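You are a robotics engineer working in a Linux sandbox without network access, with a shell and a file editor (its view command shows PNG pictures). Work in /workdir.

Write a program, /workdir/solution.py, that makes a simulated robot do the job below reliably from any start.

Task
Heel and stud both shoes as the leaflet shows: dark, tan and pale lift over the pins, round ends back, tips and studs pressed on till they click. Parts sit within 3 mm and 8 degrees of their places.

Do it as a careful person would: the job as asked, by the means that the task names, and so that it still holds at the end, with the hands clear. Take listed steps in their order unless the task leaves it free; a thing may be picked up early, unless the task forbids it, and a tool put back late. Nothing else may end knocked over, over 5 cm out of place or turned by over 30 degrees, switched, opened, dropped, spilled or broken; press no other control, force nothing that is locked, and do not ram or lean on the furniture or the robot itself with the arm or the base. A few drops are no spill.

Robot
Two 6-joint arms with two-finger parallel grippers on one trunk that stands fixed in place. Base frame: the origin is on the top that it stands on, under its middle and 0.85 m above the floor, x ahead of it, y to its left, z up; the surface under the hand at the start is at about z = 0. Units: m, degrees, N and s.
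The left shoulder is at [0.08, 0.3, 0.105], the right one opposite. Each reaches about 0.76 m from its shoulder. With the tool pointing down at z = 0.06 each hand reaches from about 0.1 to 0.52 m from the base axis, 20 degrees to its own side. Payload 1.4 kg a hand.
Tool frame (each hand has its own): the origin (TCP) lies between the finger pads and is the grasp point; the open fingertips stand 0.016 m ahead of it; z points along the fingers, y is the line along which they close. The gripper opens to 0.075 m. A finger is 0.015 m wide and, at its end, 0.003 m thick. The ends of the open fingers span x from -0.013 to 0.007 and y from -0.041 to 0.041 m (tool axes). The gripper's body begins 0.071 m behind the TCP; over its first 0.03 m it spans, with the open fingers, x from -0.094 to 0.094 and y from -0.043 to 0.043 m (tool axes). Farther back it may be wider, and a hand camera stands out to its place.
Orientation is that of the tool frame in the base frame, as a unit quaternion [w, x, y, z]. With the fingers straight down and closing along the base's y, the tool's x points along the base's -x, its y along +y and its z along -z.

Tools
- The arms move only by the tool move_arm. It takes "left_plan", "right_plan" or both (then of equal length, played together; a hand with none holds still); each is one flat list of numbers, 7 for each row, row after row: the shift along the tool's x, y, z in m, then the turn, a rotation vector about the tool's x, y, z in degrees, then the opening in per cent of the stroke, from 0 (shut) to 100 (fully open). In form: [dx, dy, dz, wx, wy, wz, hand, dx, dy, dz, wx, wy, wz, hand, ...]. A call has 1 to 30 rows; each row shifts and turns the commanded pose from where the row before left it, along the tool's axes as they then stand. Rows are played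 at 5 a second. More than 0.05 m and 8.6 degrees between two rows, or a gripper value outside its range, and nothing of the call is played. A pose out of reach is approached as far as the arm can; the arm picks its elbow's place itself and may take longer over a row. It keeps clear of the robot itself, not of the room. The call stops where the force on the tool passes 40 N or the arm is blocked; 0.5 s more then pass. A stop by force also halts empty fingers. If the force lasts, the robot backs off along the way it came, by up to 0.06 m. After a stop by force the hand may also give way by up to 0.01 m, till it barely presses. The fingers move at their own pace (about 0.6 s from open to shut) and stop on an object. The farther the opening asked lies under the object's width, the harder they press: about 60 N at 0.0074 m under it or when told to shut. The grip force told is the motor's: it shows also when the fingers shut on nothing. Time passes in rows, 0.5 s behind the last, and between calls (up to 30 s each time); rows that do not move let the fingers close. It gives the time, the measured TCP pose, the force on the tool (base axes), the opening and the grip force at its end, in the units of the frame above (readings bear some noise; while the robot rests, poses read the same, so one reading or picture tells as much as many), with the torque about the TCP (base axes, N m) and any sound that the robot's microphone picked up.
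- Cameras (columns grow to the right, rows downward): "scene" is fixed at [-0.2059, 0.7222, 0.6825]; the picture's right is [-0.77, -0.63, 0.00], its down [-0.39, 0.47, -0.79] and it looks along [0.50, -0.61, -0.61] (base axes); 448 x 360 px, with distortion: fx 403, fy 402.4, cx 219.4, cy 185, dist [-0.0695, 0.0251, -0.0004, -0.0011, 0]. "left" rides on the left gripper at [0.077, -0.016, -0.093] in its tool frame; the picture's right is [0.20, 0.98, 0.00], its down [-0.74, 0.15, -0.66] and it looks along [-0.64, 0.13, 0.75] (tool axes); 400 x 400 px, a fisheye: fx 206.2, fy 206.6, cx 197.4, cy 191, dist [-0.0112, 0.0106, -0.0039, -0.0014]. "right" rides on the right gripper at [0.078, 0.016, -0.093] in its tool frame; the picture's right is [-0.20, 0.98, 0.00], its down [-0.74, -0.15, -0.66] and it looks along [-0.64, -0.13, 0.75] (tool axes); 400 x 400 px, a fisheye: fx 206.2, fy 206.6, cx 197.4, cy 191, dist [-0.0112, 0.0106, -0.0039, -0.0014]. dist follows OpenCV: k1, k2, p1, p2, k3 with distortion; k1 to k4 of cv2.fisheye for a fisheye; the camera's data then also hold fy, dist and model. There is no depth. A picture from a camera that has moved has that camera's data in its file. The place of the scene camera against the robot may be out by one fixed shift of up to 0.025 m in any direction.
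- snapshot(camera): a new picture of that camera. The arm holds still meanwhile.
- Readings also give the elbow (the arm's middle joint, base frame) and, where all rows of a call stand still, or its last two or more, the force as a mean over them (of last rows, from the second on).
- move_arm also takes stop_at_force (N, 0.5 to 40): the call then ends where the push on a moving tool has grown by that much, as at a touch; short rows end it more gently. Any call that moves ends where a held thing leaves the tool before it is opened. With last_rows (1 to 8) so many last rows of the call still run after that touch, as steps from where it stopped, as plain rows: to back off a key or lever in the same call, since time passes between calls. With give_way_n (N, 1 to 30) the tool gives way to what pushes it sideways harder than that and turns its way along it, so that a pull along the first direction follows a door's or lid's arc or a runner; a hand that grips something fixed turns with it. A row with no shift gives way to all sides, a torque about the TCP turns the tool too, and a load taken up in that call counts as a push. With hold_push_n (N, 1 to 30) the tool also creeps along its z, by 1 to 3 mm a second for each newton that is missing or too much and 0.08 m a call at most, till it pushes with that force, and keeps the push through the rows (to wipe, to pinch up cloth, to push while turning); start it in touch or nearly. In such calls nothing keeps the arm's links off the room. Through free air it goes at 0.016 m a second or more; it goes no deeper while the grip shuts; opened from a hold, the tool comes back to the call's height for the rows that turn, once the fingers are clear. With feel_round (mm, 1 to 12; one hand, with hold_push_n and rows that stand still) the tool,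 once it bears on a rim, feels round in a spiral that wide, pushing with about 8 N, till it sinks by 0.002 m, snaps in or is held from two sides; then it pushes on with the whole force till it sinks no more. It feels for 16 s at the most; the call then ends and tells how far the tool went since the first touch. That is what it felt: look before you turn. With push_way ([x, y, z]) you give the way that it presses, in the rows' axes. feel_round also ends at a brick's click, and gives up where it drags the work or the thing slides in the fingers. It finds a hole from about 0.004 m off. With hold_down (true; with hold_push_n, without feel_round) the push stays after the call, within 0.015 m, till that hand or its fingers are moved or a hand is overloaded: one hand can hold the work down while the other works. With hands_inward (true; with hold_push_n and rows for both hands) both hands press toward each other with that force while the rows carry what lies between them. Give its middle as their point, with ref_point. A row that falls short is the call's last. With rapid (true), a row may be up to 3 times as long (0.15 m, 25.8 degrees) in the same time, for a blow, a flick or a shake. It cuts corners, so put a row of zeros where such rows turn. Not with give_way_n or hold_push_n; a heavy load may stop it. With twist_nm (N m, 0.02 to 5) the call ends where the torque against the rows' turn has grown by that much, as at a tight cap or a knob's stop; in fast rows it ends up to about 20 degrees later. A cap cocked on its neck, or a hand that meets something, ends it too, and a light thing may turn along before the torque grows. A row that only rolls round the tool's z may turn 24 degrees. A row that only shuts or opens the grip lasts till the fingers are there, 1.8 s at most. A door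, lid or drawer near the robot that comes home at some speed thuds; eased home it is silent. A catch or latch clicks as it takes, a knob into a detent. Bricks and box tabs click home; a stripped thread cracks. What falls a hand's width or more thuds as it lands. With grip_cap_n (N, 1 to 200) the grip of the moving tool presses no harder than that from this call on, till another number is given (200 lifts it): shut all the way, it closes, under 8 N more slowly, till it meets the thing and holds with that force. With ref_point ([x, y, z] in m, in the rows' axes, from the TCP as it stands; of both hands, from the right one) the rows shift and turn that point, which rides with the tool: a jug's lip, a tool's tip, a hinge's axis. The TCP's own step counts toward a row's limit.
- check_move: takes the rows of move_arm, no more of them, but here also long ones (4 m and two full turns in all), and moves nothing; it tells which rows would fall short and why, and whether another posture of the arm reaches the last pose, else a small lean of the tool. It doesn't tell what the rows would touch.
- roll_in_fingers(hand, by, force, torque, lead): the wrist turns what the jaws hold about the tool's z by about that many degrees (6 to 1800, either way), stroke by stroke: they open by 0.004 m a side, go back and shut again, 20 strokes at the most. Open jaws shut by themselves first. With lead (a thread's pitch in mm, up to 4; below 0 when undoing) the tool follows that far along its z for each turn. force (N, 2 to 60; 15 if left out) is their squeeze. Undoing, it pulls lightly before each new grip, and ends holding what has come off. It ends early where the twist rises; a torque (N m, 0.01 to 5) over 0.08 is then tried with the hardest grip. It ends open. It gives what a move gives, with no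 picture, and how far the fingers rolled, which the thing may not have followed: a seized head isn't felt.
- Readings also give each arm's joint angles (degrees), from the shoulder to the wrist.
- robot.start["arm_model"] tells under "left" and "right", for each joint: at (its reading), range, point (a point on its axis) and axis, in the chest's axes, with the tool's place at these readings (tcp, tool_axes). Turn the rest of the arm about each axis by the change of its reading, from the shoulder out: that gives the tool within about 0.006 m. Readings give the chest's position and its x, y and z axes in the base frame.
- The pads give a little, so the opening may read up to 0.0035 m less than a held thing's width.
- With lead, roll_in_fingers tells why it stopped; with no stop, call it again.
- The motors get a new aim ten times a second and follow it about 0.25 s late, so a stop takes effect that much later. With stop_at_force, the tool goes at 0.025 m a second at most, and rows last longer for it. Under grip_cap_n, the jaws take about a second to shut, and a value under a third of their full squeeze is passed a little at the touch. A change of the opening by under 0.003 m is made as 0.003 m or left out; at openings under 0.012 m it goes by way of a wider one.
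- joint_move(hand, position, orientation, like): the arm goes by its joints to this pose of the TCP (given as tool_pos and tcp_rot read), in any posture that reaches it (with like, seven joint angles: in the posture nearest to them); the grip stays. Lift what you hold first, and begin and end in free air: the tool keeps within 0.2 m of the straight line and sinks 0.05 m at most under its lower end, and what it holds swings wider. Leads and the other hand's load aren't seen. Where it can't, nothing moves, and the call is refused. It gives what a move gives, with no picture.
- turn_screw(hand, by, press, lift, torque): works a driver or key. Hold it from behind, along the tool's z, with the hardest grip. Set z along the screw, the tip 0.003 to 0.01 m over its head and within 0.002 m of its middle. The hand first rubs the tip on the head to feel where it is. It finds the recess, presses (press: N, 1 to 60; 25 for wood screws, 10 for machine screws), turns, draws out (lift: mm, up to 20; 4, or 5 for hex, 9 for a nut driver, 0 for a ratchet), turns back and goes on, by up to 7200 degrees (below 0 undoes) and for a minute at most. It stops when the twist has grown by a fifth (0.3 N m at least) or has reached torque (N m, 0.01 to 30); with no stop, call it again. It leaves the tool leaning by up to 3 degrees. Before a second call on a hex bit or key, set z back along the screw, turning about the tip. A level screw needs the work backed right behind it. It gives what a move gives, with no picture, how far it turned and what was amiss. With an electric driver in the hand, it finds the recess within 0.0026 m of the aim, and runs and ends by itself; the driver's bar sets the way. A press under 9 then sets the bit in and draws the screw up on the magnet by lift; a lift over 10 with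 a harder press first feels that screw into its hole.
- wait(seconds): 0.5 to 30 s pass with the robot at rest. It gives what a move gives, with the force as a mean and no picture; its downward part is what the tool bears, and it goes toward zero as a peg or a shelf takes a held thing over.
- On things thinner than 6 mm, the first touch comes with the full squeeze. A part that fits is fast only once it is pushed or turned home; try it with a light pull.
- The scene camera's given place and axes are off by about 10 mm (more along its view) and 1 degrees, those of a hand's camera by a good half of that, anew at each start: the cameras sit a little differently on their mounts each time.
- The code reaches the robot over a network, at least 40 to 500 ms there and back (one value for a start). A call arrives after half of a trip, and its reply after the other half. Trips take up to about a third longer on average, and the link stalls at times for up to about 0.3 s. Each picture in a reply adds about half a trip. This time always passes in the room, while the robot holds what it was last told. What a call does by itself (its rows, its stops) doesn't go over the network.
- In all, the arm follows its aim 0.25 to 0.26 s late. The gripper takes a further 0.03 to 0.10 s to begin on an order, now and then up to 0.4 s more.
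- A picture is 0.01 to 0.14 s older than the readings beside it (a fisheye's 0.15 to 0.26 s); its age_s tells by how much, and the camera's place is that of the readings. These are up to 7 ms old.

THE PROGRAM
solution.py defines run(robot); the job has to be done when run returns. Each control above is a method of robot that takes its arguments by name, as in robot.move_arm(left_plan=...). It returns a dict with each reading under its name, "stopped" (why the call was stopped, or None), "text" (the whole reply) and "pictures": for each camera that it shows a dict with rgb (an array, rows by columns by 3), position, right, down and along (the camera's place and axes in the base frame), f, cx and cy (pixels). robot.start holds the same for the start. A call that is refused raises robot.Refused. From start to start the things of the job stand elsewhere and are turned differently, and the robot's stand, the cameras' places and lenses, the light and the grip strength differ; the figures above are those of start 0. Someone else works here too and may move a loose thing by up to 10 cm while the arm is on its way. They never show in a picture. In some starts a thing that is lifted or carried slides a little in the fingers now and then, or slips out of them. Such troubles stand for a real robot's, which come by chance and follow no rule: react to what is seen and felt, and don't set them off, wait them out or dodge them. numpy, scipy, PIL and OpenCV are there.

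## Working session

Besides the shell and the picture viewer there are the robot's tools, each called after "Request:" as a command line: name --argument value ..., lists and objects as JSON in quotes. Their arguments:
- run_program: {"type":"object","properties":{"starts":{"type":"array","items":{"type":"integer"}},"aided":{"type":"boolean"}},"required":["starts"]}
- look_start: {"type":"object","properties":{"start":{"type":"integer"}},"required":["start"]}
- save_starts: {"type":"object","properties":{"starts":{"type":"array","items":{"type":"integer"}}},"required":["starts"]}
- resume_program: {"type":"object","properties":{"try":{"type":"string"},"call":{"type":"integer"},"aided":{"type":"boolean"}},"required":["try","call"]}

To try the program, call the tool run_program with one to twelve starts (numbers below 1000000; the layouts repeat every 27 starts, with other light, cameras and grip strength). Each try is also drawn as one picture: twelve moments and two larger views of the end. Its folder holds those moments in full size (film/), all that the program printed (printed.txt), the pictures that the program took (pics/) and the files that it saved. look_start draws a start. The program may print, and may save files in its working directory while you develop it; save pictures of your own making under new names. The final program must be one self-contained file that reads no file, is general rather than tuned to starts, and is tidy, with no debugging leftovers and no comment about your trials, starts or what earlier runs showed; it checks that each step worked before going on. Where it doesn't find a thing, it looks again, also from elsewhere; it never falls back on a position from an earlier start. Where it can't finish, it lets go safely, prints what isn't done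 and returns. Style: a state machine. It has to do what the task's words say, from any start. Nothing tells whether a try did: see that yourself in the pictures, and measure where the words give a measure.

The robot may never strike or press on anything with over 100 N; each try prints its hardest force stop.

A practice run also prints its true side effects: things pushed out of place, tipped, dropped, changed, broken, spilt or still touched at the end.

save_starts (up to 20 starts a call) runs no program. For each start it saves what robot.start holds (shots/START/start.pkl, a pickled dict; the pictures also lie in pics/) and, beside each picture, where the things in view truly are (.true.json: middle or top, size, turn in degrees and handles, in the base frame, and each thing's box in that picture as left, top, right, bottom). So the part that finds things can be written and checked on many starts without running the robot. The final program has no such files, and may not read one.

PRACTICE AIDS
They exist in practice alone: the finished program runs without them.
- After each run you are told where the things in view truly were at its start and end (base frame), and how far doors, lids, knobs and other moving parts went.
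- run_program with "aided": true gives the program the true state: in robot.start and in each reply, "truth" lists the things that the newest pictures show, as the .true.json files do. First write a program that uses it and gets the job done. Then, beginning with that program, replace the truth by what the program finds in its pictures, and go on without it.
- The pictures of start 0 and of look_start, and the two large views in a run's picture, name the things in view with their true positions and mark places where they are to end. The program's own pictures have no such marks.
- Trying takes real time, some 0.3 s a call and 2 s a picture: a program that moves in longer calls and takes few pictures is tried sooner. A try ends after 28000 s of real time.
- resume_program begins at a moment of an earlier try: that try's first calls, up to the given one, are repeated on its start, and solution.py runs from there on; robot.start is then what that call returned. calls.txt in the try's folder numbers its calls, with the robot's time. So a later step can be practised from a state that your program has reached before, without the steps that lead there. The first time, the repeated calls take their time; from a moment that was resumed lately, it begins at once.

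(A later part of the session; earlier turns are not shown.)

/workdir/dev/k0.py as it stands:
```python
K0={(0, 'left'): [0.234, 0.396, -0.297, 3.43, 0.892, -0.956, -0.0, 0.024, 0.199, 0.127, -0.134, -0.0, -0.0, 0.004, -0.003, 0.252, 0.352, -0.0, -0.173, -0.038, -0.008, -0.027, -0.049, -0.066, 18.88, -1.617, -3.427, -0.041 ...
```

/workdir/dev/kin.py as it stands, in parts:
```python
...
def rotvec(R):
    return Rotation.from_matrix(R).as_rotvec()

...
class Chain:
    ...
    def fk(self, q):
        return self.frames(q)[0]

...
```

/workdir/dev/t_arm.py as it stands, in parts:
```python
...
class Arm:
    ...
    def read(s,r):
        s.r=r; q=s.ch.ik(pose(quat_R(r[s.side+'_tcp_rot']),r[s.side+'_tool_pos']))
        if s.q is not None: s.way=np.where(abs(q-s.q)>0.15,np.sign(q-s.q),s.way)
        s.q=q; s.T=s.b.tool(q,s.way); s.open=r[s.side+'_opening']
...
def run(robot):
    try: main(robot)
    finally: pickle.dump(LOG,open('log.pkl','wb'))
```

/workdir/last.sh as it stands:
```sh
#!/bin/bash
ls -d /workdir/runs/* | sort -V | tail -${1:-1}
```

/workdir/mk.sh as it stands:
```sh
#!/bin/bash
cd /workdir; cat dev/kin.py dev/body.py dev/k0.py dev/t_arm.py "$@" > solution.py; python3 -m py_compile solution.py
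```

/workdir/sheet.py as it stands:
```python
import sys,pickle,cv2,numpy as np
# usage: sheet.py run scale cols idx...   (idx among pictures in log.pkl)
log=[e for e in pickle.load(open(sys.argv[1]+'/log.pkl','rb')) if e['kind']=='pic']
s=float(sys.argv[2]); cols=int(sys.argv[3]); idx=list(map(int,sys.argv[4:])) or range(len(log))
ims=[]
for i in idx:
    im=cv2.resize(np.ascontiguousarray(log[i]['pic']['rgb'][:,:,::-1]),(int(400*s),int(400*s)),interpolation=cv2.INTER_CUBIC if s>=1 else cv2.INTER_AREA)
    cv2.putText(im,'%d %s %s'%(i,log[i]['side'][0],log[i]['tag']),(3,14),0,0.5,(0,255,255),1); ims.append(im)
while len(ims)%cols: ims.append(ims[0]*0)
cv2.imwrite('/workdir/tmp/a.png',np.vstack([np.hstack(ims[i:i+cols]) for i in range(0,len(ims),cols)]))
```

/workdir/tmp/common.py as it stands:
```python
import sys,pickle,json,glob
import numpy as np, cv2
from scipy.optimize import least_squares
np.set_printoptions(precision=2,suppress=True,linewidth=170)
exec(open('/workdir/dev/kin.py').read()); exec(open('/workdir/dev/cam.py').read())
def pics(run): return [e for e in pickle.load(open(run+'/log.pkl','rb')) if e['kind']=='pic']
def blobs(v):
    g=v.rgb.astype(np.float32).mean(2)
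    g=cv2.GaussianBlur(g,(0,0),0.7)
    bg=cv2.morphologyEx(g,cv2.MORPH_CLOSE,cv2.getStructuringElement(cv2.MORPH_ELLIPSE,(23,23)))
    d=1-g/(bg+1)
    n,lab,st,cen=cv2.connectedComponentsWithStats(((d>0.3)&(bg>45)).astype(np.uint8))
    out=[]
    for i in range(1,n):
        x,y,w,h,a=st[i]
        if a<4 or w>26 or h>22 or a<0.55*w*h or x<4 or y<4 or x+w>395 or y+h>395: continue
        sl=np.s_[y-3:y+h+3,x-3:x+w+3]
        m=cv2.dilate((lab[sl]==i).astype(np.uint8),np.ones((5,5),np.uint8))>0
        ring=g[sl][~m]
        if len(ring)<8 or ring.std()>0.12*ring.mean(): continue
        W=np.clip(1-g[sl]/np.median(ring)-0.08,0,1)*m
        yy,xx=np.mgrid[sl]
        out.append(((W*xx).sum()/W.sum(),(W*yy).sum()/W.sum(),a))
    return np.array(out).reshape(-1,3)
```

```bash
cd /workdir && cat $(./last.sh)/verbose.txt | sed "s/('shoe j.*130\], -90.0, 0)//" | cut -c1-520
```

```text
l 124.1  T [250.  302.3 197.5] lag [ 0.7  0.4 -1.1  0.1  0.2  0.5] F [-2.0, 1.4, -3.4] open 0.0749 0.0 None [] {}
    err [ 0.   2.3 -2.5] [0.5 0.4 0.5]
l 127.6  T [273.4 441.2 117.9] lag [-0.2  0.3  1.  -0.3 -0.5  0.1] F [0.4, -1.4, 2.1] open 0.0749 0.1 None [] {}
    err [1.7 1.5 1.6] [ 0.1 -0.5  0.6]
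l 129.0  T [272.1 442.   56.1] lag [ 0.4  0.2  0.9  0.1 -0.2  0. ] F [1.0, -0.8, 2.2] open 0.0749 0.1 None [] {}
    err [ 0.4  2.2 -0.2] [ 0.1 -0.3 -0. ]
l 130.1  T [270.1 441.7  38.1] lag [0.7 0.4 0.7 0.  0.3 0.6] F [-0.3, 0.6, 2.3] open 0.0749 0.0 None [] {}
    err [-1.5  2.  -0.2] [ 0.3 -0.   0.4]
l 131.3  T [272.9 440.6  38.3] lag [ 0.9  0.3 -0.5  0.8  0.   0.5] F [-1.2, 0.2, -0.6] open 0.0749 0.1 None [] {}
    err [ 1.2  0.8 -0. ] [-0.3 -0.4  0.1]
l 132.4  T [273.2 441.7  39. ] lag [ 0.8 -0.7 -0.4  0.9  0.5  0.4] F [-0.1, -0.2, -2.2] open 0.0749 0.0 None [] {}
    err [1.5 1.9 0.7] [ 0.2 -0.4  0.3]
l 133.6  T [271.8 440.5  39.2] lag [ 0.6 -0.1  0.4  0.9  0.3  0.3] F [1.6, 2.8, 1.1] open 0.0749 0.1 None [] {}
    err [0.1 0.8 1. ] [ 0.5 -0.4  0.2]
l 135.3  T [273.5 440.7  26.7] lag [ 0.7  0.4  0.6  0.1 -0.3 -0.2] F [-0.9, -0.9, 2.1] open 0.0749 0.0 None [] {}
    err [1.8 1.  0.4] [ 0.1 -0.3 -0.3]
  pic 0 grasp
     []
l 138.3  T [274.  440.7  26.5] lag [ 0.6  0.3  0.6  0.2 -0.3 -0. ] F [-3.3, -1.9, 2.7] open 0.0494 16.4 None [] {}
l 139.2  T [273.9 440.6  26.5] lag [ 0.6  0.3  0.6  0.2 -0.3 -0. ] F [-1.6, -1.2, 3.3] open 0.0494 16.8 None [] {}
  pic 1 shut
     []
l 141.5  T [272.6 441.6  56.2] lag [ 0.6 -0.8 -0.5  0.9  0.2  0.4] F [1.1, 0.8, -0.7] open 0.0494 15.7 None [] {}
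    err [ 1.   1.9 -0.1] [ 0.3 -0.1  0.2]
l 142.9  T [271.1 437.9 114.2] lag [ 0.6 -0.5 -1.2  1.1 -0.2  0.1] F [0.5, 0.5, -2.8] open 0.0494 16.7 None [] {}
    err [-0.5 -1.8 -2.1] [-0.3 -0.2 -0. ]
l 146.4  T [249.3 301.8 200.3] lag [ 0.5  0.  -1.2  0.9 -0.1 -0.6] F [0.0, 1.8, -2.7] open 0.0494 16.3 None [] {}
    err [-0.7  1.8  0.3] [ 0.4 -0.5  0.3]
l 148.6  T [152.7 163.2 189.5] lag [ 0.8  0.6 -1.8  1.1 -1.1  0.6] F [0.2, 2.5, -3.1] open 0.0494 16.0 None [] {}
    err [ 1.7  2.  -3.8] [ 0.7 -0.2  0.3]
l 149.7  T [151.5 161.8 166.4] lag [ 0.8 -0.4  0.1 -0.2 -0.8  0.6] F [1.0, -2.0, 3.1] open 0.0502 21.1 None [] {}
    err [ 0.4  0.6 -1.9] [0.  0.  0.3]
l 150.9  T [151.4 161.6 165. ] lag [ 1.   0.2 -1.1  0.7 -0.6  0.7] F [-1.1, 0.5, -2.4] open 0.0506 24.0 None [] {}
    err [ 0.4  0.4 -3.2] [0.5 0.5 0.2]
l 152.0  T [152.  163.6 166.2] lag [ 0.6 -0.6 -1.   0.6 -0.2  0.5] F [1.7, -0.9, -1.9] open 0.0506 23.9 None [] {}
    err [ 0.9  2.4 -2.1] [ 0.8 -0.3  0.3]
l 153.2  T [150.6 163.3 168. ] lag [ 0.5 -0.  -0.9  0.6 -0.9  0.3] F [1.3, 1.5, -2.4] open 0.0506 24.1 None [] {}
    err [-0.5  2.1 -0.3] [ 0.1 -0.3  0.4]
l 154.9  T [151.7 161.6 159.8] lag [ 0.4  0.1 -0.1 -0.2 -1.1 -0.2] F [1.2, 1.2, 3.0] open 0.0506 24.0 None [] {}
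    err [ 0.6  0.3 -1.5] [ 0.1 -0.3 -0.2]
  pic 2 hover
     [, ('rubber', [150, 161, 146], -90.0, 0)]
l 156.9 down T [151.7 161.5 157.8] lag [ 0.4  0.   0.4 -0.5 -1.1 -0.3] F [1.1, -1.1, 5.3] open 0.0506 23.0 None [] {}
l 158.3 down T [151.5 161.7 157.6] lag [ 0.5  0.4  1.  -1.  -1.  -0.1] F [1.0, 0.4, 8.2] open 0.0506 23.2 None [] {}
l 159.6 down T [151.4 161.9 157.3] lag [ 0.5  0.9  1.6 -1.3 -1.  -0.1] F [-0.3, 0.8, 11.5] open 0.0506 23.5 None [] {}
  pic 3 in
     [, ('rubber', [150, 161, 144], -90.0, 1)]
l 163.7 press T [150.4 161.7 151.5] lag [ 0.1  3.6 -1.2  1.2 -1.2 -0.6] F [-2.7, 8.2, 25.7] open 0.0506 24.5 None [] {}
  pic 4 seat
     [, ('rubber', [151, 161, 144], -91.0, 4)]
l 165.2  T [151.3 161.2 129.5] lag [ 0.5 -1.6 -4.1  3.   0.3  0.6] F [-2.1, 2.9, 6.5] open 0.0744 0.2 None [] {}
l 166.6  T [152.5 160.  140.7] lag [ 0.  -1.8 -6.   4.3  0.6  0.4] F [-1.8, 2.0, -3.8] open 0.0749 0.1 None [] {}
    err [  1.2  -1.2 -28.8] [ 3.   2.  -0.5]
  pic 5 clear
     [('shoe j', [235, 58, 70], -90.0, 0), ('dark h', [147, 158, 110], -91.0, 0), ('tan he', [147, 158, 120], -91.0, 0), ('pale h', [149, 158, 130], -89.0, 0), ('rubber', [150, 161, 144], -89.0, 8)]
l 168.1  T [153.4 158.6 170.5] lag [ 0.2 -1.9 -6.2  4.1  0.8  1.2] F [-1.3, 0.9, -4.3] open 0.0749 0.1 None [] {}
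    err [  2.4  -2.6 -27.8] [ 3.3  2.3 -0.5]
l 171.5  T [305.2 292.2 174.9] lag [-4.3 -1.  -5.8  3.7 -3.4 -1.5] F [-1.6, -1.4, -1.9] open 0.0749 0.0 None [] {}
    err [  5.2  -7.8 -25.1] [ 3.1  1.7 -0.9]
r 173.6  T [ 361.7 -245.2  184.5] lag [ 0.4 -0.6  0.7 -0.7  0.5  0.3] F [4.1, -0.9, 2.5] open 0.0379 0.1 None [] {}
    err [-0.5 -0.3 -0.2] [ 0.   0.2 -0.2]
r 175.4  T [ 362.3 -244.8   65.3] lag [ 0.2  0.6  0.7 -0.8  0.2  0. ] F [0.1, -1.1, 2.7] open 0.0379 0.1 None [] {}
    err [0.1 0.  0.5] [ 0.  -0.  -0.4]
r 176.5  T [ 361.  -244.7   34.9] lag [ 0.3  0.4  0.6 -0.8 -0.4 -0.4] F [0.4, -0.7, 2.6] open 0.0379 0.1 None [] {}
    err [-1.2  0.1 -1.9] [-0.   0.3  0.2]
r 177.9  T [ 363.3 -243.8   37.2] lag [ 0.4 -0.5 -0.7 -0.3  0.8 -0. ] F [0.1, 0.6, -0.3] open 0.0379 0.2 None [] {}
    err [1.1 1.1 0.4] [-0.1 -0.4  0.6]
r 179.0  T [ 362.8 -244.9   37.9] lag [ 0.  -0.3 -0.7  0.7  0.4  0.4] F [1.6, 1.2, -1.6] open 0.0379 0.0 None [] {}
    err [ 0.6 -0.1  1.1] [ 0.1 -0.4 -0.1]
r 180.2  T [ 360.8 -246.2   36. ] lag [ 0.1  0.8 -0.8  0.5  0.6  0.6] F [-3.0, 0.5, -0.7] open 0.0379 0.1 None [] {}
    err [-1.4 -1.3 -0.8] [-0.1  0.2 -0.2]
r 181.9  T [ 362.8 -244.9   24.2] lag [ 0.2  0.3  0.3 -0.3  0.2 -0.1] F [-0.2, -1.9, 3.2] open 0.0379 0.1 None [] {}
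    err [ 0.6 -0.  -0.6] [ 0.1 -0.  -0.5]
  pic 6 grasp
     [('shoe j', [235, 58, 70], -90.0, 0), ('dark h', [147, 158, 110], -91.0, 0), ('tan he', [147, 158, 120], -91.0, 0), ('pale h', [149, 158, 130], -89.0, 0), ('rubber', [150, 161, 144], -89.0, 8)]
r 184.1  T [ 362.6 -244.9   24.1] lag [ 0.2  0.4  0.3 -0.3  0.1  0. ] F [-0.9, -1.5, 1.4] open 0.0158 36.0 None [] {}
r 185.0  T [ 362.6 -244.9   24.1] lag [ 0.2  0.4  0.3 -0.3  0.1  0. ] F [-0.4, -1.3, 1.5] open 0.0158 36.6 None [] {}
  pic 7 shut
     [('shoe j', [235, 58, 70], -90.0, 0), ('dark h', [147, 158, 110], -91.0, 0), ('tan he', [147, 158, 120], -91.0, 0), ('pale h', [149, 158, 130], -89.0, 0), ('rubber', [150, 161, 144], -89.0, 8)]
r 187.3  T [ 362.2 -244.7   54.7] lag [-0.2 -0.6 -0.5  0.3 -0.2 -0.2] F [0.9, 1.3, -2.9] open 0.0158 35.7 None [] {}
    err [-0.   0.1 -0. ] [0.1 0.1 0.3]
r 189.2  T [ 360.5 -247.4  215. ] lag [ 0.2 -0.2 -0.7  0.2  0.7  0.5] F [-1.8, -0.3, -4.5] open 0.0158 36.4 None [] {}
    err [-1.7 -2.5  0.3] [ 0.1 -0.  -0.3]
r 191.6  T [298.4 -28.  198.2] lag [ 0.4  0.7 -1.2 -0.1 -0.3 -0.4] F [-3.4, -4.3, -4.8] open 0.0158 36.2 None [] {}
    err [-0.4 -0.3 -1.6] [0.1 0.1 0.1]
r 192.8  T [297.5 -29.  165.4] lag [ 0.5 -0.8  0.2 -0.4  0.8  0.4] F [3.0, 2.1, 2.9] open 0.0158 36.4 None [] {}
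    err [-1.3 -1.3 -4.3] [-0.4  0.8  0. ]
r 194.1  T [298.5 -28.3 169.9] lag [ 0.4 -0.6 -0.8 -0.3  0.3  0.1] F [0.6, -1.1, -3.5] open 0.0158 36.0 None [] {}
    err [-0.2 -0.6  0.1] [ 0.  -0.1 -0.4]
r 196.5  T [297.4 -27.6 160.3] lag [ 0.3  0.6  0.3 -0.3 -0.5 -0.2] F [0.4, -0.7, 2.7] open 0.0158 36.5 None [] {}
    err [-1.4  0.1 -1.5] [-0.2  0.   0.4]
  pic 8 hover
     [('shoe j', [235, 58, 70], -90.0, 0), ('dark h', [147, 158, 110], -91.0, 0), ('tan he', [147, 158, 120], -91.0, 0), ('pale h', [149, 158, 130], -89.0, 0), ('rubber', [150, 161, 144], -89.0, 8), ('sole s', [300, -22, 145], -42.0, 1)]
r 197.9 down T [297.7 -26.8 158.1] lag [ 0.2  0.4  0.7 -0.4 -0.5 -0.4] F [0.3, -0.8, 2.5] open 0.0163 39.9 None [] {}
r 199.1 down T [297.7 -26.4 158.1] lag [ 0.2  0.5  1.2 -0.9 -0.4 -0.2] F [1.2, 1.0, 5.8] open 0.0166 40.2 None [] {}
r 200.2 down T [297.6 -26.3 157.5] lag [ 0.2  0.9  1.4 -1.  -0.4 -0.2] F [1.4, 0.5, 7.6] open 0.0166 40.2 None [] {}
  pic 9 in
     [('shoe j', [235, 58, 70], -90.0, 0), ('dark h', [147, 158, 110], -91.0, 0), ('tan he', [147, 158, 120], -91.0, 0), ('pale h', [149, 158, 130], -89.0, 0), ('rubber', [150, 161, 144], -89.0, 8), ('sole s', [300, -21, 143], -42.0, 0)]
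r 204.4 press T [318.3   3.9 135.8] lag [ -0.1   0.6 -10.2  22.7   0.5  -0.2] F [2.3, 1.5, 17.8] open 0.0168 34.8 None [] {}
  pic 10 seat
     [('shoe j', [235, 58, 70], -90.0, 0), ('dark h', [147, 158, 110], -91.0, 0), ('tan he', [147, 158, 120], -91.0, 0), ('pale h', [149, 158, 130], -89.0, 0), ('rubber', [150, 161, 144], -89.0, 8), ('shoe l', [550, 258, 133], -90.0, 0)]
r 205.9  T [311.7   8.3 135.3] lag [-0.7  0.6 -0.9  0.9  1.1  0.4] F [-0.5, 1.5, 17.0] open 0.0379 0.4 None ['heard: thud'] {'heard': 'thud'}
r 207.8  T [310.4   5.8 139.5] lag [-0.6 -3.5 -3.1  1.6  1.   0.4] F [0.4, 1.8, -1.8] open 0.0377 0.1 None [] {}
    err [ -1.3  -2.5 -35.8] [-3.5  3.  -0.2]
  pic 11 clear
     [('shoe j', [235, 58, 70], -90.0, 0), ('dark h', [147, 158, 110], -91.0, 0), ('tan he', [147, 158, 120], -91.0, 0), ('pale h', [149, 158, 130], -89.0, 0), ('rubber', [150, 161, 144], -89.0, 8), ('shoe l', [550, 258, 133], -90.0, 0)]
r 209.5  T [283.6 -45.7 161. ] lag [-0.7 -4.7 -3.6 -4.5 -0.3  0.5] F [-3.8, -2.5, -4.1] open 0.0377 0.1 None [] {}
    err [-15.2 -18.  -48.8] [-9.3  7.5 -0.2]
r 211.8  T [ 351.6 -258.3  189.7] lag [-3.3 -4.7  1.2 -6.1 -8.4  1.6] F [1.9, 1.4, 3.5] open 0.0377 0.1 None [] {}
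    err [-10.6 -13.5 -25.1] [-9.3  7.4 -1.4]
r 213.4  T [ 343.7 -178.7  139.6] lag [-0.8 -3.  -2.4 -5.8 -4.2  1.4] F [0.8, -1.0, 1.9] open 0.0377 0.1 None [] {}
    err [-22.5 -20.8 -45.2] [-9.7  8.7 -0.5]
r 214.9  T [ 334.3 -196.9   30.9] lag [ 0.8 -1.2 -4.1 -5.8 -4.5  3.1] F [0.4, 1.4, 1.2] open 0.0377 0.0 None [] {}
    err [-31.9 -39.1 -33.9] [-8.8  7.  -1.6]
r 216.1  T [ 349.8 -187.    21.2] lag [ 1.4 -0.3 -5.  -6.2 -4.2  3.2] F [-3.5, -2.5, 5.9] open 0.0377 0.0 None [] {}
    err [-16.4 -29.2 -15.6] [-7.2  4.5 -0.9]
r 217.7  T [ 348.9 -187.9   20. ] lag [ 1.8  0.2 -3.8 -3.3 -4.1  3.5] F [2.8, 1.0, 5.4] open 0.0377 0.0 None [] {}
    err [-17.3 -30.1 -16.8] [-6.4  2.9 -0.8]
r 218.8  T [ 348.7 -187.5   19.6] lag [ 1.7  1.4 -4.  -3.1 -4.3  3.6] F [-0.8, -2.7, 10.3] open 0.0377 0.1 None [] {}
    err [-17.5 -29.6 -17.2] [-6.4  2.8 -0.6]
r 220.0  T [ 348.8 -187.7   19.7] lag [ 1.8  1.4 -4.  -3.1 -3.9  3.6] F [-1.2, -2.6, 10.1] open 0.0377 0.0 None [] {}
    err [-17.4 -29.8 -17.1] [-6.4  2.8 -0.6]
r 221.7  T [ 348.9 -188.3   18.6] lag [ 1.9  3.2 -3.  -5.3 -3.9  3.8] F [-5.8, -2.0, 19.8] open 0.0374 0.0 None [] {}
    err [-17.3 -30.4  -6.2] [-6.3  2.3 -0.6]
  pic 12 grasp
     [('shoe j', [235, 58, 70], -90.0, 0), ('dark h', [147, 158, 110], -91.0, 0), ('tan he', [147, 158, 120], -91.0, 0), ('pale h', [149, 158, 130], -89.0, 0), ('rubber', [150, 161, 144], -89.0, 8)]
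r 224.0  T [ 347.7 -172.8   17.7] lag [ 1.   3.  -3.4 -3.3 -0.5  3.3] F [-7.5, -0.1, 17.3] open 0.0 46.5 None [] {}
r 225.0  T [ 347.7 -172.8   17.7] lag [ 1.   3.  -3.4 -3.3 -0.5  3.3] F [-7.3, 0.5, 17.7] open 0.0 46.1 None [] {}
  pic 13 shut
     [('shoe j', [235, 58, 70], -90.0, 0), ('dark h', [147, 158, 110], -91.0, 0), ('tan he', [147, 158, 120], -91.0, 0), ('pale h', [149, 158, 130], -89.0, 0), ('rubber', [150, 161, 144], -89.0, 8)]
r 227.1  T [ 333.7 -187.1   20.1] lag [ 1.1 -1.5 -4.9 -3.5 -2.7  3.3] F [0.8, 1.1, -2.3] open 0.0 46.1 None [] {}
    err [-32.5 -29.3 -34.7] [-7.2  7.1  0.4]
r 229.1  T [ 349.7 -166.   178. ] lag [-1.6 -4.7 -2.5 -4.9 -4.7  1. ] F [0.4, 0.1, -1.1] open 0.0 46.0 None [] {}
    err [-16.5  -8.2 -36.8] [-8.2  7.4  0.1]
r 231.2  T [247.2 -44.6 153.3] lag [ 0.2 -5.9 -0.9 -6.7 -0.9 -1.2] F [3.5, 1.3, 2.8] open 0.0 46.1 None [] {}
    err [-12.  -19.6 -46.4] [-10.1   7.7  -1.2]
r 232.4  T [246.5 -43.7 152.1] lag [ 0.2 -2.2  0.6 -7.4 -1.1 -1.1] F [-0.3, -3.2, 13.3] open 0.0 46.0 None [] {}
    err [-12.6 -18.7 -17.7] [-6.1  4.6 -0.7]
r 233.5  T [246.3 -43.2 151.6] lag [ 0.1 -1.7  0.1 -6.5 -1.2 -1.1] F [-0.6, -3.6, 14.2] open 0.0 45.4 None [] {}
    err [-12.9 -18.3 -18.2] [-5.6  4.1 -0.6]
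r 234.7  T [247.3 -41.6 152.5] lag [ 0.1 -2.2 -0.6 -6.5 -1.1 -0.8] F [-2.6, -7.0, 7.9] open 0.0 46.2 None [] {}
    err [-11.9 -16.6 -17.3] [-5.6  4.  -0.3]
r 235.8  T [247.3 -41.4 152.5] lag [ 0.1 -1.9 -0.6 -6.5 -1.1 -0.9] F [-0.4, -4.3, 11.0] open 0.0 45.9 None [] {}
    err [-11.9 -16.4 -17.3] [-5.6  4.  -0.3]
r 237.8  T [247.6 -39.8 151.1] lag [-0.1 -0.6  0.4 -5.6 -1.1 -0.9] F [-0.5, -4.5, 17.2] open 0.0 46.2 None [] {}
    err [-11.6 -14.8 -10.7] [-4.1  2.9 -0.2]
  pic 14 hover
     [('shoe j', [235, 58, 70], -90.0, 0), ('dark h', [147, 158, 110], -91.0, 0), ('tan he', [147, 158, 120], -91.0, 0), ('pale h', [149, 158, 130], -89.0, 0), ('rubber', [150, 161, 144], -89.0, 8)]
r 239.3 down T [248.1 -39.1 150.4] lag [ 0.  -0.3  0.5 -5.4 -1.  -0.9] F [-1.5, -5.2, 17.8] open 0.0 45.9 None [] {}
r 240.4 down T [248.8 -38.1 149.5] lag [-0.  -0.1  0.6 -5.2 -1.  -0.9] F [-0.1, -4.2, 17.6] open 0.0 45.5 None [] {}
r 241.6 down T [249.7 -36.5 148.1] lag [-0.  -0.2  0.8 -4.9 -0.9 -0.9] F [-2.1, -4.3, 17.8] open 0.0 46.3 None [] {}
  pic 15 in
     [('shoe j', [235, 58, 70], -90.0, 0), ('dark h', [147, 158, 110], -91.0, 0), ('tan he', [147, 158, 120], -91.0, 0), ('pale h', [149, 158, 130], -89.0, 0), ('rubber', [150, 161, 144], -89.0, 8)]
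r 258.9 press T [246.5 -38.3 150.4] lag [ 0.2  3.7 -3.3 -0.9 -0.5 -0.2] F [1.3, -4.0, 8.4] open 0.0 45.5 None ['the right tool went since the first touch: [-0.001, -0.0013, -0.0003]'] {'the right tool went since the first touch': [-0.001, -0.0013, -0.0003]}
  pic 16 seat
     [('shoe j', [235, 58, 70], -90.0, 0), ('dark h', [147, 158, 110], -91.0, 0), ('tan he', [147, 158, 120], -91.0, 0), ('pale h', [149, 158, 130], -89.0, 0), ('rubber', [150, 161, 144], -89.0, 8)]
r 260.4  T [237.4 -32.3 151.1] lag [-0.9  0.1  0.1 -0.2  2.5 -0.6] F [-1.9, -0.3, 10.1] open 0.0379 0.0 None [] {}
r 262.4  T [228.6 -49.7 153.8] lag [-0.7 -3.  -2.4 -4.3  1.3 -0.6] F [-3.1, -0.7, -2.2] open 0.0379 0.1 None [] {}
    err [ -8.8 -17.3 -37.3] [-8.4  5.1 -0.8]
  pic 17 clear
     [('shoe j', [235, 58, 70], -90.0, 0), ('dark h', [147, 158, 110], -91.0, 0), ('tan he', [147, 158, 120], -91.0, 0), ('pale h', [149, 158, 130], -89.0, 0), ('rubber', [150, 161, 144], -89.0, 8)]
r 263.9  T [245.1 -39.9 168.6] lag [-0.7 -3.5 -2.8 -5.7  1.  -0.6] F [-3.4, -4.2, -4.8] open 0.0379 0.0 None [] {}
    err [-14.1 -15.  -41.1] [-8.6  6.7  0.3]
r 266.0  T [ 353.2 -174.7  182.8] lag [-1.7 -3.7 -2.5 -5.3 -3.9  2.2] F [-2.2, -1.3, -3.5] open 0.0379 0.0 None [] {}
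    err [-13.  -16.8 -31.9] [-9.2  6.2  0.1]
r 267.4  T [ 305.3 -181.1  161.4] lag [-0.6 -3.9 -0.4 -7.6 -3.3  1.6] F [5.5, 2.0, 4.0] open 0.0379 0.0 None [] {}
    err [-20.9 -17.2 -31.4] [-8.4  8.4  0.2]
r 268.9  T [ 292.  -200.8   47.8] lag [ 0.8  0.1 -2.7 -8.8 -2.8  2.8] F [1.7, 3.5, 0.3] open 0.0379 0.1 None [] {}
    err [-34.2 -36.9 -25. ] [-8.1  7.6 -0.9]
r 270.0  T [ 291.8 -201.3   38.9] lag [  1.5   4.2  -0.1 -13.4  -3.1   2.8] F [-1.6, -3.9, -1.4] open 0.0379 0.0 stopped in row 2 (right hand): the force on the tool passed its limit at 40 N (the readings are from after the stop); the commanded pose is now the measured one ['stops so far: 1, the hardest at 40 N', 'stopped in row 2 (right hand): the force on the tool passed its limit at 40 N (the readings are from after the stop); the commanded pose is now the measured one'] {'stops so far': '1, the hardest at 40 N'
    err [-34.4 -37.5  -5.9] [-7.9  7.  -0.7]
r 272.2  T [ 323.5 -166.5   43.2] lag [ 0.1  0.5 -0.5 -1.3 -0.2  0.5] F [-2.0, -1.8, -0.3] open 0.0379 0.1 None ['stops so far: 1, the hardest at 40 N'] {'stops so far': '1, the hardest at 40 N'}
    err [-2.7 -2.7 -1.5] [-0.6  0.9 -0.1]
r 273.3  T [ 323.9 -164.7   42.3] lag [ 0.   0.3  0.6 -1.4 -0.3  0.1] F [1.3, -1.4, 2.7] open 0.0379 0.1 None ['stops so far: 1, the hardest at 40 N'] {'stops so far': '1, the hardest at 40 N'}
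    err [-2.3 -0.9 -2.4] [-0.3  0.7 -0.3]
r 274.5  T [ 323.9 -165.3   42.2] lag [ 0.2 -0.5  0.2 -0.9 -0.1 -0.3] F [0.4, -0.3, -1.6] open 0.0379 0.0 None ['stops so far: 1, the hardest at 40 N'] {'stops so far': '1, the hardest at 40 N'}
    err [-2.3 -1.5 -2.5] [-0.3  0.4  0.1]
r 276.6  T [ 324.7 -164.1   32.9] lag [ 0.   0.7  0.3 -1.3 -0.3  0.2] F [0.1, -1.2, 2.9] open 0.0379 0.0 None ['stops so far: 1, the hardest at 40 N'] {'stops so far': '1, the hardest at 40 N'}
    err [-1.5 -0.3  0.1] [-0.   0.2 -0.1]
  pic 18 grasp
     [('shoe j', [235, 58, 70], -90.0, 0), ('dark h', [147, 158, 110], -91.0, 0), ('tan he', [147, 158, 120], -91.0, 0), ('pale h', [149, 158, 130], -89.0, 0), ('rubber', [150, 161, 144], -89.0, 8)]
r 278.7  T [ 325.  -163.1   30.9] lag [-0.   0.2  0.3 -1.  -0.1  0. ] F [1.5, 0.9, 1.3] open 0.0166 35.6 None ['stops so far: 1, the hardest at 40 N'] {'stops so far': '1, the hardest at 40 N'}
r 279.7  T [ 325.  -163.1   30.9] lag [-0.   0.2  0.3 -1.  -0.1  0. ] F [1.7, -0.3, 2.3] open 0.0166 35.5 None ['stops so far: 1, the hardest at 40 N'] {'stops so far': '1, the hardest at 40 N'}
  pic 19 shut
     [('shoe j', [235, 58, 70], -90.0, 0), ('dark h', [147, 158, 110], -91.0, 0), ('tan he', [147, 158, 120], -91.0, 0), ('pale h', [149, 158, 130], -89.0, 0), ('rubber', [150, 161, 144], -89.0, 8)]
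r 282.0  T [ 324.1 -165.3   60.3] lag [-0.1 -0.7 -0.7  0.   0.2 -0.4] F [-1.5, 0.6, -2.7] open 0.0166 34.8 None ['stops so far: 1, the hardest at 40 N'] {'stops so far': '1, the hardest at 40 N'}
    err [-2.1 -1.4 -2.4] [-0.2  0.8  0. ]
r 283.9  T [ 327.3 -165.2  223.3] lag [ 0.3 -0.9 -0.4  0.   0.5  0. ] F [1.2, -0.8, -3.2] open 0.0166 35.3 None ['stops so far: 1, the hardest at 40 N'] {'stops so far': '1, the hardest at 40 N'}
    err [ 1.1 -1.3  0.5] [-0.3 -0.   0. ]
r 285.9  T [297.2 -60.6 195.9] lag [ 0.3  0.1  0.5 -0.9 -0.4 -0.8] F [-0.6, -1.1, 1.1] open 0.0166 35.5 None ['stops so far: 1, the hardest at 40 N'] {'stops so far': '1, the hardest at 40 N'}
    err [-1.3 -0.2 -3.8] [-0.3  1.  -0.4]
r 287.0  T [299.3 -60.4 166.8] lag [ 0.3 -1.1  0.5 -0.8  0.6 -0.4] F [3.7, 2.6, 2.2] open 0.017 38.1 None ['stops so far: 1, the hardest at 40 N'] {'stops so far': '1, the hardest at 40 N'}
    err [ 0.8  0.  -3. ] [-0.5  0.3  0.2]
r 288.2  T [299.2 -61.1 168.3] lag [ 0.4 -1.   0.5 -0.8  0.7  0.5] F [1.9, 1.4, 1.2] open 0.0173 39.5 None ['stops so far: 1, the hardest at 40 N'] {'stops so far': '1, the hardest at 40 N'}
    err [ 0.6 -0.6 -1.5] [-0.1  0.2 -0. ]
r 289.3  T [298.7 -60.6 168.3] lag [ 0.5 -1.   0.5 -0.8  0.7  0.4] F [2.3, 1.7, 1.4] open 0.0173 39.6 None ['stops so far: 1, the hardest at 40 N'] {'stops so far': '1, the hardest at 40 N'}
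    err [ 0.1 -0.1 -1.5] [-0.1  0.2 -0. ]
r 290.5  T [298.7 -60.6 168.3] lag [ 0.5 -1.   0.5 -0.8  0.7  0.4] F [1.7, 1.5, 0.8] open 0.0173 39.7 None ['stops so far: 1, the hardest at 40 N'] {'stops so far': '1, the hardest at 40 N'}
    err [ 0.1 -0.1 -1.5] [-0.1  0.2 -0. ]
r 291.8  T [298.2 -60.8 162.1] lag [ 0.5 -0.9  0.7 -1.1  0.8  0.3] F [3.0, 1.5, 2.8] open 0.0173 40.0 None ['stops so far: 1, the hardest at 40 N'] {'stops so far': '1, the hardest at 40 N'}
    err [-0.4 -0.4  0.3] [ 0.   0.3 -0.1]
  pic 20 hover
     [('shoe j', [235, 58, 70], -90.0, 0), ('dark h', [147, 158, 110], -91.0, 0), ('tan he', [147, 158, 120], -91.0, 0), ('pale h', [149, 158, 130], -89.0, 0), ('rubber', [150, 161, 144], -89.0, 8), ('sole s', [298, -59, 147], 180.0, 41)]
r 293.4 down T [298.1 -60.3 159.8] lag [ 0.5 -0.8  0.7 -1.   0.8  0.3] F [2.8, 2.9, 2.4] open 0.0173 40.0 None ['stops so far: 1, the hardest at 40 N'] {'stops so far': '1, the hardest at 40 N'}
r 294.5 down T [298.  -60.1 157. ] lag [ 0.4 -0.8  0.7 -1.1  0.8  0.2] F [3.4, 2.1, 1.6] open 0.0173 39.9 None ['stops so far: 1, the hardest at 40 N'] {'stops so far': '1, the hardest at 40 N'}
r 295.6 down T [298.1 -59.9 156.9] lag [ 0.4 -0.7  1.1 -1.4  0.8  0.3] F [3.4, 1.4, 3.3] open 0.0173 39.7 None ['stops so far: 1, the hardest at 40 N'] {'stops so far': '1, the hardest at 40 N'}
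  pic 21 in
     [('shoe j', [235, 58, 70], -90.0, 0), ('dark h', [147, 158, 110], -91.0, 0), ('tan he', [147, 158, 120], -91.0, 0), ('pale h', [149, 158, 130], -89.0, 0), ('rubber', [150, 161, 144], -89.0, 8), ('sole s', [299, -58, 142], 179.0, 42)]
r 313.6 press T [296.3 -61.  152.1] lag [ -1.9  10.4 -15.8  18.7  -4.1  -1.2] F [-0.2, -5.7, 9.7] open 0.0173 38.7 None ['the right tool went since the first touch: [-0.0003, -0.0013, -0.0006]', 'stops so far: 1, the hardest at 40 N'] {'the right tool went since the first touch': [-0.0003, -0.0013, -0.0006], 'stops so far': '1, the hardest at 40 N'}
  pic 22 seat
     [('shoe j', [235, 58, 70], -90.0, 0), ('dark h', [147, 158, 110], -91.0, 0), ('tan he', [147, 158, 120], -91.0, 0), ('pale h', [149, 158, 130], -89.0, 0), ('rubber', [150, 161, 144], -89.0, 8), ('sole s', [301, -58, 142], -179.0, 40)]
r 315.1  T [289.9 -56.9 148.4] lag [-0.9 -0.1 -0.4 -0.1  0.8 -0.9] F [0.2, -2.2, 7.4] open 0.0372 0.3 None ['stops so far: 1, the hardest at 40 N'] {'stops so far': '1, the hardest at 40 N'}
r 317.0  T [276.1 -65.7 151.5] lag [-0.6 -2.9 -2.3 -3.6  2.  -0.9] F [-1.8, -2.3, -0.4] open 0.0372 0.0 None ['stops so far: 1, the hardest at 40 N'] {'stops so far': '1, the hardest at 40 N'}
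    err [-13.8  -8.9 -36.9] [-5.6  6.2  0.9]
  pic 23 clear
     [('shoe j', [235, 58, 70], -90.0, 0), ('dark h', [147, 158, 110], -91.0, 0), ('tan he', [147, 158, 120], -91.0, 0), ('pale h', [149, 158, 130], -89.0, 0), ('rubber', [150, 161, 144], -89.0, 8), ('sole s', [300, -58, 142], 173.0, 39)]
r 318.7  T [275.9 -72.6 153.8] lag [-1.2 -4.3 -4.8 -4.4  1.4 -0.2] F [-4.1, -1.9, -3.3] open 0.0372 0.0 None ['stops so far: 1, the hardest at 40 N'] {'stops so far': '1, the hardest at 40 N'}
    err [-22.6 -12.1 -56. ] [-8.3 10.1  1.5]
r 320.7  T [ 310.9 -169.8  176.2] lag [-1.9 -6.9 -2.3 -5.6 -0.4  1.3] F [-0.5, 0.9, -2.3] open 0.0372 0.2 None ['stops so far: 1, the hardest at 40 N'] {'stops so far': '1, the hardest at 40 N'}
    err [-15.4  -5.9 -46.6] [-8.3 10.9  1.4]
```

```bash
cd /workdir
cat > tmp/stiff.py <<'EOF'
exec(open('tmp/common.py').read()); exec(open('dev/body.py').read())
def jac(ch,q):
    T=ch.fk(q); J=[]
    for d in np.eye(6):
        P=ch.fk(q+d*.01); J.append(np.r_[(P-T)[:3,3],rotvec(P[:3,:3]@T[:3,:3].T)]/np.radians(.01))
    return np.array(J).T
rows=[]
for run,lim in(('runs/010_start0',999),('runs/011_start0',999)):
    bad=set()
    for e in pickle.load(open(run+'/log.pkl','rb')):
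        if e['kind']!='move': continue
        s=e['side']; r=e['r']
        if 'hold_push_n' in e['kw']: bad.add(s)
        ch=Chain(s); J=jac(ch,e['q']); tau=-J.T@np.r_[r[s+'_force'],r[s+'_moment']]
        if s in bad:
            if 'hold_push_n' in e['kw']: print('push',s,tau,e['q'],r[s+'_force'],r[s+'_moment'])
            continue
        rows.append((run[5:8]+s,e['aim']-e['q'],tau))
for key in sorted(set(r[0] for r in rows)):
    L=np.array([r[1] for r in rows if r[0]==key]); T=np.array([r[2] for r in rows if r[0]==key]); print(key,len(L))
    for j in range(6):
        a,b=np.polyfit(T[:,j],L[:,j],1); print('  j',j+1,'deg/Nm %.2f'%a,'off %.2f'%b,'res %.2f'%np.std(L[:,j]-a*T[:,j]-b),'tau range',T[:,j].min().round(2),T[:,j].max().round(2))
L=np.array([r[1] for r in rows if r[0]=='010left']); T=np.array([r[2] for r in rows if r[0]=='010left'])
for l,t in zip(L[:45],T): print(l,t)
print([e['r'] for e in pickle.load(open('runs/011_start0/log.pkl','rb')) if e['kind']=='move'][8]['text'])
EOF
python3 tmp/stiff.py
```

```text
push left [ 0.3   4.1   6.32 -0.5  -0.23 -0.06] [ 57.57 -36.12 122.19  68.93  77.69 -29.94] [-2.7, 8.2, 25.7] [0.36, -0.07, 0.05]
push right [0.07 5.11 6.28 1.75 0.21 0.  ] [ 48.83  -5.82 121.01  13.2   87.77   1.22] [2.3, 1.5, 17.8] [-1.12, 1.14, 0.25]
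push right [ 1.01  2.79  2.75  0.63 -0.48  0.22] [ 53.25 -15.2  118.33  37.1   88.08   0.6 ] [1.3, -4.0, 8.4] [0.1, -0.1, 0.08]
push right [ 1.27  3.37  3.29  0.95 -0.72  0.26] [ 47.01 -22.36 130.96  17.56  94.14   3.52] [-0.2, -5.7, 9.7] [0.01, -0.11, 0.04]
010left 73
  j 1 deg/Nm 0.58 off 0.02 res 0.38 tau range -0.74 0.48
  j 2 deg/Nm 0.34 off 0.18 res 0.46 tau range -0.9 1.71
  j 3 deg/Nm 0.58 off -0.15 res 0.48 tau range -2.12 3.09
  j 4 deg/Nm -0.35 off -0.18 res 0.56 tau range -1.35 0.94
  j 5 deg/Nm -0.40 off -0.10 res 0.55 tau range -0.54 0.48
  j 6 deg/Nm 1.83 off -0.03 res 0.41 tau range -0.31 0.24
011left 22
  j 1 deg/Nm 0.43 off 0.55 res 0.21 tau range -0.43 0.35
  j 2 deg/Nm 0.49 off -0.00 res 0.34 tau range -0.64 1.52
  j 3 deg/Nm 0.66 off -0.25 res 0.54 tau range -1.35 3.01
  j 4 deg/Nm -0.37 off 0.25 res 0.63 tau range -0.83 0.77
  j 5 deg/Nm 0.70 off -0.31 res 0.49 tau range -0.39 0.18
  j 6 deg/Nm 2.52 off 0.19 res 0.31 tau range -0.12 0.1
011right 18
  j 1 deg/Nm 0.26 off 0.20 res 0.14 tau range -0.37 0.58
  j 2 deg/Nm 0.25 off 0.07 res 0.49 tau range -1.21 2.4
  j 3 deg/Nm 0.48 off -0.07 res 0.31 tau range -2.76 2.96
  j 4 deg/Nm -0.35 off -0.26 res 0.40 tau range -1.8 1.04
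  j 5 deg/Nm 1.10 off 0.20 res 0.43 tau range -0.32 0.18
  j 6 deg/Nm 2.12 off -0.02 res 0.28 tau range -0.07 0.11
[-0.06 -0.29  0.47 -0.91  0.13 -0.65] [ 0.15  0.25  0.93  0.44 -0.21  0.08]
[-0.38  0.83 -0.52 -0.58 -0.57 -0.76] [-0.74 -0.55 -1.93 -1.24  0.41 -0.31]
[ 0.01  0.54  0.15 -0.11 -0.33  0.12] [-0.6  -0.01 -0.74 -0.65  0.29 -0.12]
[ 0.38  0.71  0.07 -0.09  0.21  0.15] [ 0.43  0.56  0.83  0.17 -0.24  0.08]
[ 0.29  0.34 -0.69 -0.18 -0.43 -0.32] [ 0.14 -0.4  -1.03 -0.62 -0.13 -0.2 ]
[ 0.34 -0.22 -0.52  0.02 -0.41  0.3 ] [ 0.48  0.18  0.79  0.54 -0.38  0.15]
[ 0.29  0.42 -0.62  0.42 -0.1  -0.11] [-0.17 -0.3  -1.09 -0.73  0.05 -0.16]
[ 0.07  0.59  0.66 -0.77  0.55  0.27] [ 0.42  1.46  1.84  0.41 -0.09  0.09]
[ 0.23  0.52  0.64 -0.28  0.61  0.18] [ 0.29  1.21  1.55  0.36 -0.05  0.06]
[ 0.23  0.49  0.66 -0.28  0.61  0.18] [0.08 1.18 1.51 0.28 0.04 0.06]
[-0.18 -0.15 -1.13  0.69  0.22 -0.48] [-0.21 -0.52 -0.69 -0.11  0.09 -0.02]
[ 0.16 -0.37 -1.12  0.41 -0.5   0.  ] [-0.12 -0.59 -0.63  0.05  0.04 -0.03]
[ 0.21 -0.09  0.2   0.21  0.6   0.1 ] [ 0.36  0.3   0.89  0.47 -0.46  0.24]
[-0.45  0.37 -1.02  0.82 -0.88 -0.71] [ 0.1  -0.44 -1.39 -0.57 -0.23  0.04]
[-1.2  -0.45  0.54 -0.29 -1.21 -1.32] [-0.11  0.15  1.08  0.71  0.14 -0.02]
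[-0.88 -0.17  0.26  0.52 -0.79 -0.9 ] [-0.18  0.28  0.77  0.32  0.27 -0.12]
[-0.41  0.35 -0.86  0.46 -0.39 -0.35] [-0.28 -0.47 -1.3  -0.48  0.18 -0.13]
[-0.28 -0.43 -0.72  0.36 -0.08 -0.31] [ 0.22 -0.32 -0.49  0.06 -0.18  0.05]
[-0.62 -0.01  0.21 -0.36 -0.77 -0.71] [ 0.05  0.23  0.72  0.2  -0.   -0.04]
[-0.39 -0.02  0.16 -0.34 -0.55 -0.36] [-0.12  0.18  0.86  0.49  0.18 -0.1 ]
[-0.3   0.11  0.37 -0.29 -0.36 -0.27] [-0.18  0.51  1.51  0.58  0.21  0.02]
[-0.24 -0.03  0.53 -0.4  -0.2  -0.22] [-0.2   0.2   0.83  0.38  0.26 -0.08]
[-0.54 -0.01  0.13 -0.07 -0.29 -0.51] [-0.17  0.44  1.46  0.57  0.19 -0.01]
[-0.34  0.37  0.28 -1.13  1.45 -0.5 ] [-0.04  0.48  0.9  -0.02  0.04 -0.03]
[ 0.01  0.64 -0.93  0.44  0.5  -0.02] [-0.2  -0.27 -1.13 -0.51  0.17 -0.04]
[ 0.67  0.75 -1.36  0.79  0.73  0.73] [ 0.24 -0.46 -1.23 -0.44 -0.27  0.04]
[ 0.56  0.06  0.47 -0.84  0.91  0.7 ] [-0.59  0.07  0.64  0.38  0.48 -0.05]
[-0.26  0.29 -0.25  0.23 -0.45 -0.22] [-0.69 -0.83 -2.12 -1.35  0.2  -0.26]
[-0.39  0.56  0.48 -0.2  -0.4  -0.24] [-0.4   0.66  0.9   0.33  0.26 -0.  ]
[-0.3   0.38  0.76 -0.33 -0.22 -0.24] [-0.43  0.73  0.76  0.16  0.19  0.03]
[-0.16  0.46  0.89 -0.88  0.48 -0.02] [-0.07  0.94  1.03  0.3   0.07  0.02]
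[-0.14  0.53  0.76 -0.18  0.45  0.04] [-0.26  1.41  1.48  0.42  0.17  0.08]
[-0.14  0.53  0.76 -0.18  0.45  0.04] [0.1  1.15 1.51 0.53 0.02 0.02]
[ 0.51 -0.66 -0.71  0.45  0.45  0.32] [ 0.39 -0.9  -0.77 -0.02 -0.2   0.01]
[ 0.34 -0.59 -0.9   0.58  0.28 -0.32] [ 0.11 -0.49  0.11  0.51  0.01  0.05]
[ 0.85 -0.3   0.23  0.05  0.82  0.64] [ 0.12  0.11  0.71  0.47 -0.23  0.17]
[-0.05  0.29 -0.88  0.51 -0.82  0.1 ] [ 0.26 -0.31 -0.94 -0.36 -0.37  0.11]
[-0.29 -0.31  0.35 -0.39 -0.72 -0.42] [-0.2   0.2   1.31  0.74  0.27 -0.06]
[-0.25 -0.37  0.4  -0.32 -0.71 -0.38] [-0.11  0.04  0.73  0.47  0.18 -0.07]
[-0.52 -0.29  0.35 -0.32 -0.91 -0.61] [-0.26  0.26  1.06  0.49  0.29 -0.09]
[-0.25 -0.3   0.37 -0.49 -0.67 -0.28] [ 0.06  0.25  0.83  0.27 -0.01  0.  ]
[-0.35 -0.02  0.19 -0.47 -0.85 -0.44] [ 0.    0.11  0.73  0.44  0.02 -0.02]
[-0.49  0.11  0.2  -0.32 -0.85 -0.62] [ 0.01  0.2   0.8   0.33 -0.02  0.02]
[-0.32  0.03  0.23 -0.39 -0.49 -0.18] [-0.26  0.37  0.67  0.04  0.27 -0.08]
[ 0.08  0.52 -0.86  0.45 -0.08 -0.03] [ 0.01 -0.59 -1.43 -0.37 -0.09 -0.  ]
clock: 138.3
left_tool_pos: [0.2735, 0.4511, 0.0327]
left_tcp_rot: [0.197, -0.368, 0.906, 0.069]
left_force: [-3.3, -1.9, 2.7]
left_mean force: [-0.78, -0.03, 2.67]
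left_moment: [-0.03, 0.09, 0.04]
left_opening: 0.0494
left_grasp_force: 16.4
left_joint angles: [-35.0, -11.0, 0.0, 136.7, 30.3, 92.7, 8.6]
left_elbow: [0.035, 0.2829, 0.3638]
right_tool_pos: [0.3964, -0.2951, 0.1317]
right_tcp_rot: [-0.004, 0.0, 1.0, 0.003]
right_force: [-0.4, 0.2, 0.1]
right_mean force: [0.0, -0.04, 0.0]
right_moment: [-0.02, 0.03, 0.01]
right_opening: 0.0749
right_grasp_force: 0.0
right_joint angles: [0.5, 25.0, 0.0, 72.6, 82.9, 89.6, 0.6]
right_elbow: [0.1919, -0.2991, 0.344]
left joints allow a turn about the tool's z of: [130.0, -110.0]
chest position: [-0.0002, 0.0001, 0.105]
chest axes: [[1.0, 0.0, 0.0], [0.0, 1.0, 0.0], [0.0, 0.0, 1.0]]
```

```bash
cd /workdir && python3 - <<'EOF'
import pickle
L=pickle.load(open('runs/011_start0/log.pkl','rb'))
for e in L[8:22]:
    t=e['truth'] if e['kind']=='pic' else e['r'].get('truth')
    print(e['kind'],None if t is None else [x['centre'] for x in t if 'tip' in x['name']])
EOF
python3 sheet.py runs/011_start0 1 4 0 1 2 3 6 7 8 9 10 19 20 22; grep -n "" runs/011_start0/calls.txt | sed -n '90,150p' | awk '{printf "%s %s %s | ",$1,$2,$4}'
```

```text
pic [[0.274, 0.442, 0.013], [0.357, 0.458, 0.013]]
move [[0.275, 0.441, 0.013], [0.357, 0.458, 0.013]]
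move [[0.275, 0.441, 0.013], [0.357, 0.458, 0.013]]
pic [[0.275, 0.441, 0.013], [0.357, 0.458, 0.013]]
move [[0.273, 0.442, 0.042], [0.357, 0.458, 0.013]]
move [[0.271, 0.438, 0.1], [0.357, 0.458, 0.013]]
move [[0.252, 0.305, 0.187], [0.357, 0.458, 0.013]]
move [[0.151, 0.163, 0.176], [0.357, 0.458, 0.013]]
move [[0.15, 0.161, 0.153], [0.357, 0.458, 0.013]]
move [[0.149, 0.161, 0.151], [0.357, 0.458, 0.013]]
move [[0.151, 0.164, 0.152], [0.357, 0.458, 0.013]]
move [[0.149, 0.164, 0.154], [0.357, 0.458, 0.013]]
move [[0.15, 0.161, 0.146], [0.357, 0.458, 0.013]]
pic [[0.15, 0.161, 0.146], [0.357, 0.458, 0.013]]
90:90 120.8 move_arm | 91:91 122.9 move_arm | 92:92 124.1 move_arm | 93:93 127.6 move_arm | 94:94 129.0 move_arm | 95:95 130.1 move_arm | 96:96 131.3 move_arm | 97:97 132.4 move_arm | 98:98 133.6 move_arm | 99:99 135.3 move_arm | 100:100 135.6 snapshot | 101:101 138.3 move_arm | 102:102 139.2 move_arm | 103:103 139.4 snapshot | 104:104 141.5 move_arm | 105:105 142.9 move_arm | 106:106 146.4 move_arm | 107:107 148.6 move_arm | 108:108 149.7 move_arm | 109:109 150.9 move_arm | 110:110 152.0 move_arm | 111:111 153.2 move_arm | 112:112 154.9 move_arm | 113:113 155.2 snapshot | 114:114 156.9 move_arm | 115:115 158.3 move_arm | 116:116 159.6 move_arm | 117:117 159.8 snapshot | 118:118 163.7 move_arm | 119:119 164.0 snapshot | 120:120 165.2 move_arm | 121:121 166.6 move_arm | 122:122 166.8 snapshot | 123:123 168.1 move_arm | 124:124 171.5 move_arm | 125:125 173.6 move_arm | 126:126 175.4 move_arm | 127:127 176.5 move_arm | 128:128 177.9 move_arm | 129:129 179.0 move_arm | 130:130 180.2 move_arm | 131:131 181.9 move_arm | 132:132 182.2 snapshot | 133:133 184.1 move_arm | 134:134 185.0 move_arm | 135:135 185.2 snapshot | 136:136 187.3 move_arm | 137:137 189.2 move_arm | 138:138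 191.6 move_arm | 139:139 192.8 move_arm | 140:140 194.1 move_arm | 141:141 196.5 move_arm | 142:142 196.7 snapshot | 143:143 197.9 move_arm | 144:144 199.1 move_arm | 145:145 200.2 move_arm | 146:146 200.5 snapshot | 147:147 204.4 move_arm | 148:148 204.6 snapshot | 149:149 205.9 move_arm | 150:150 207.8 move_arm | 
```

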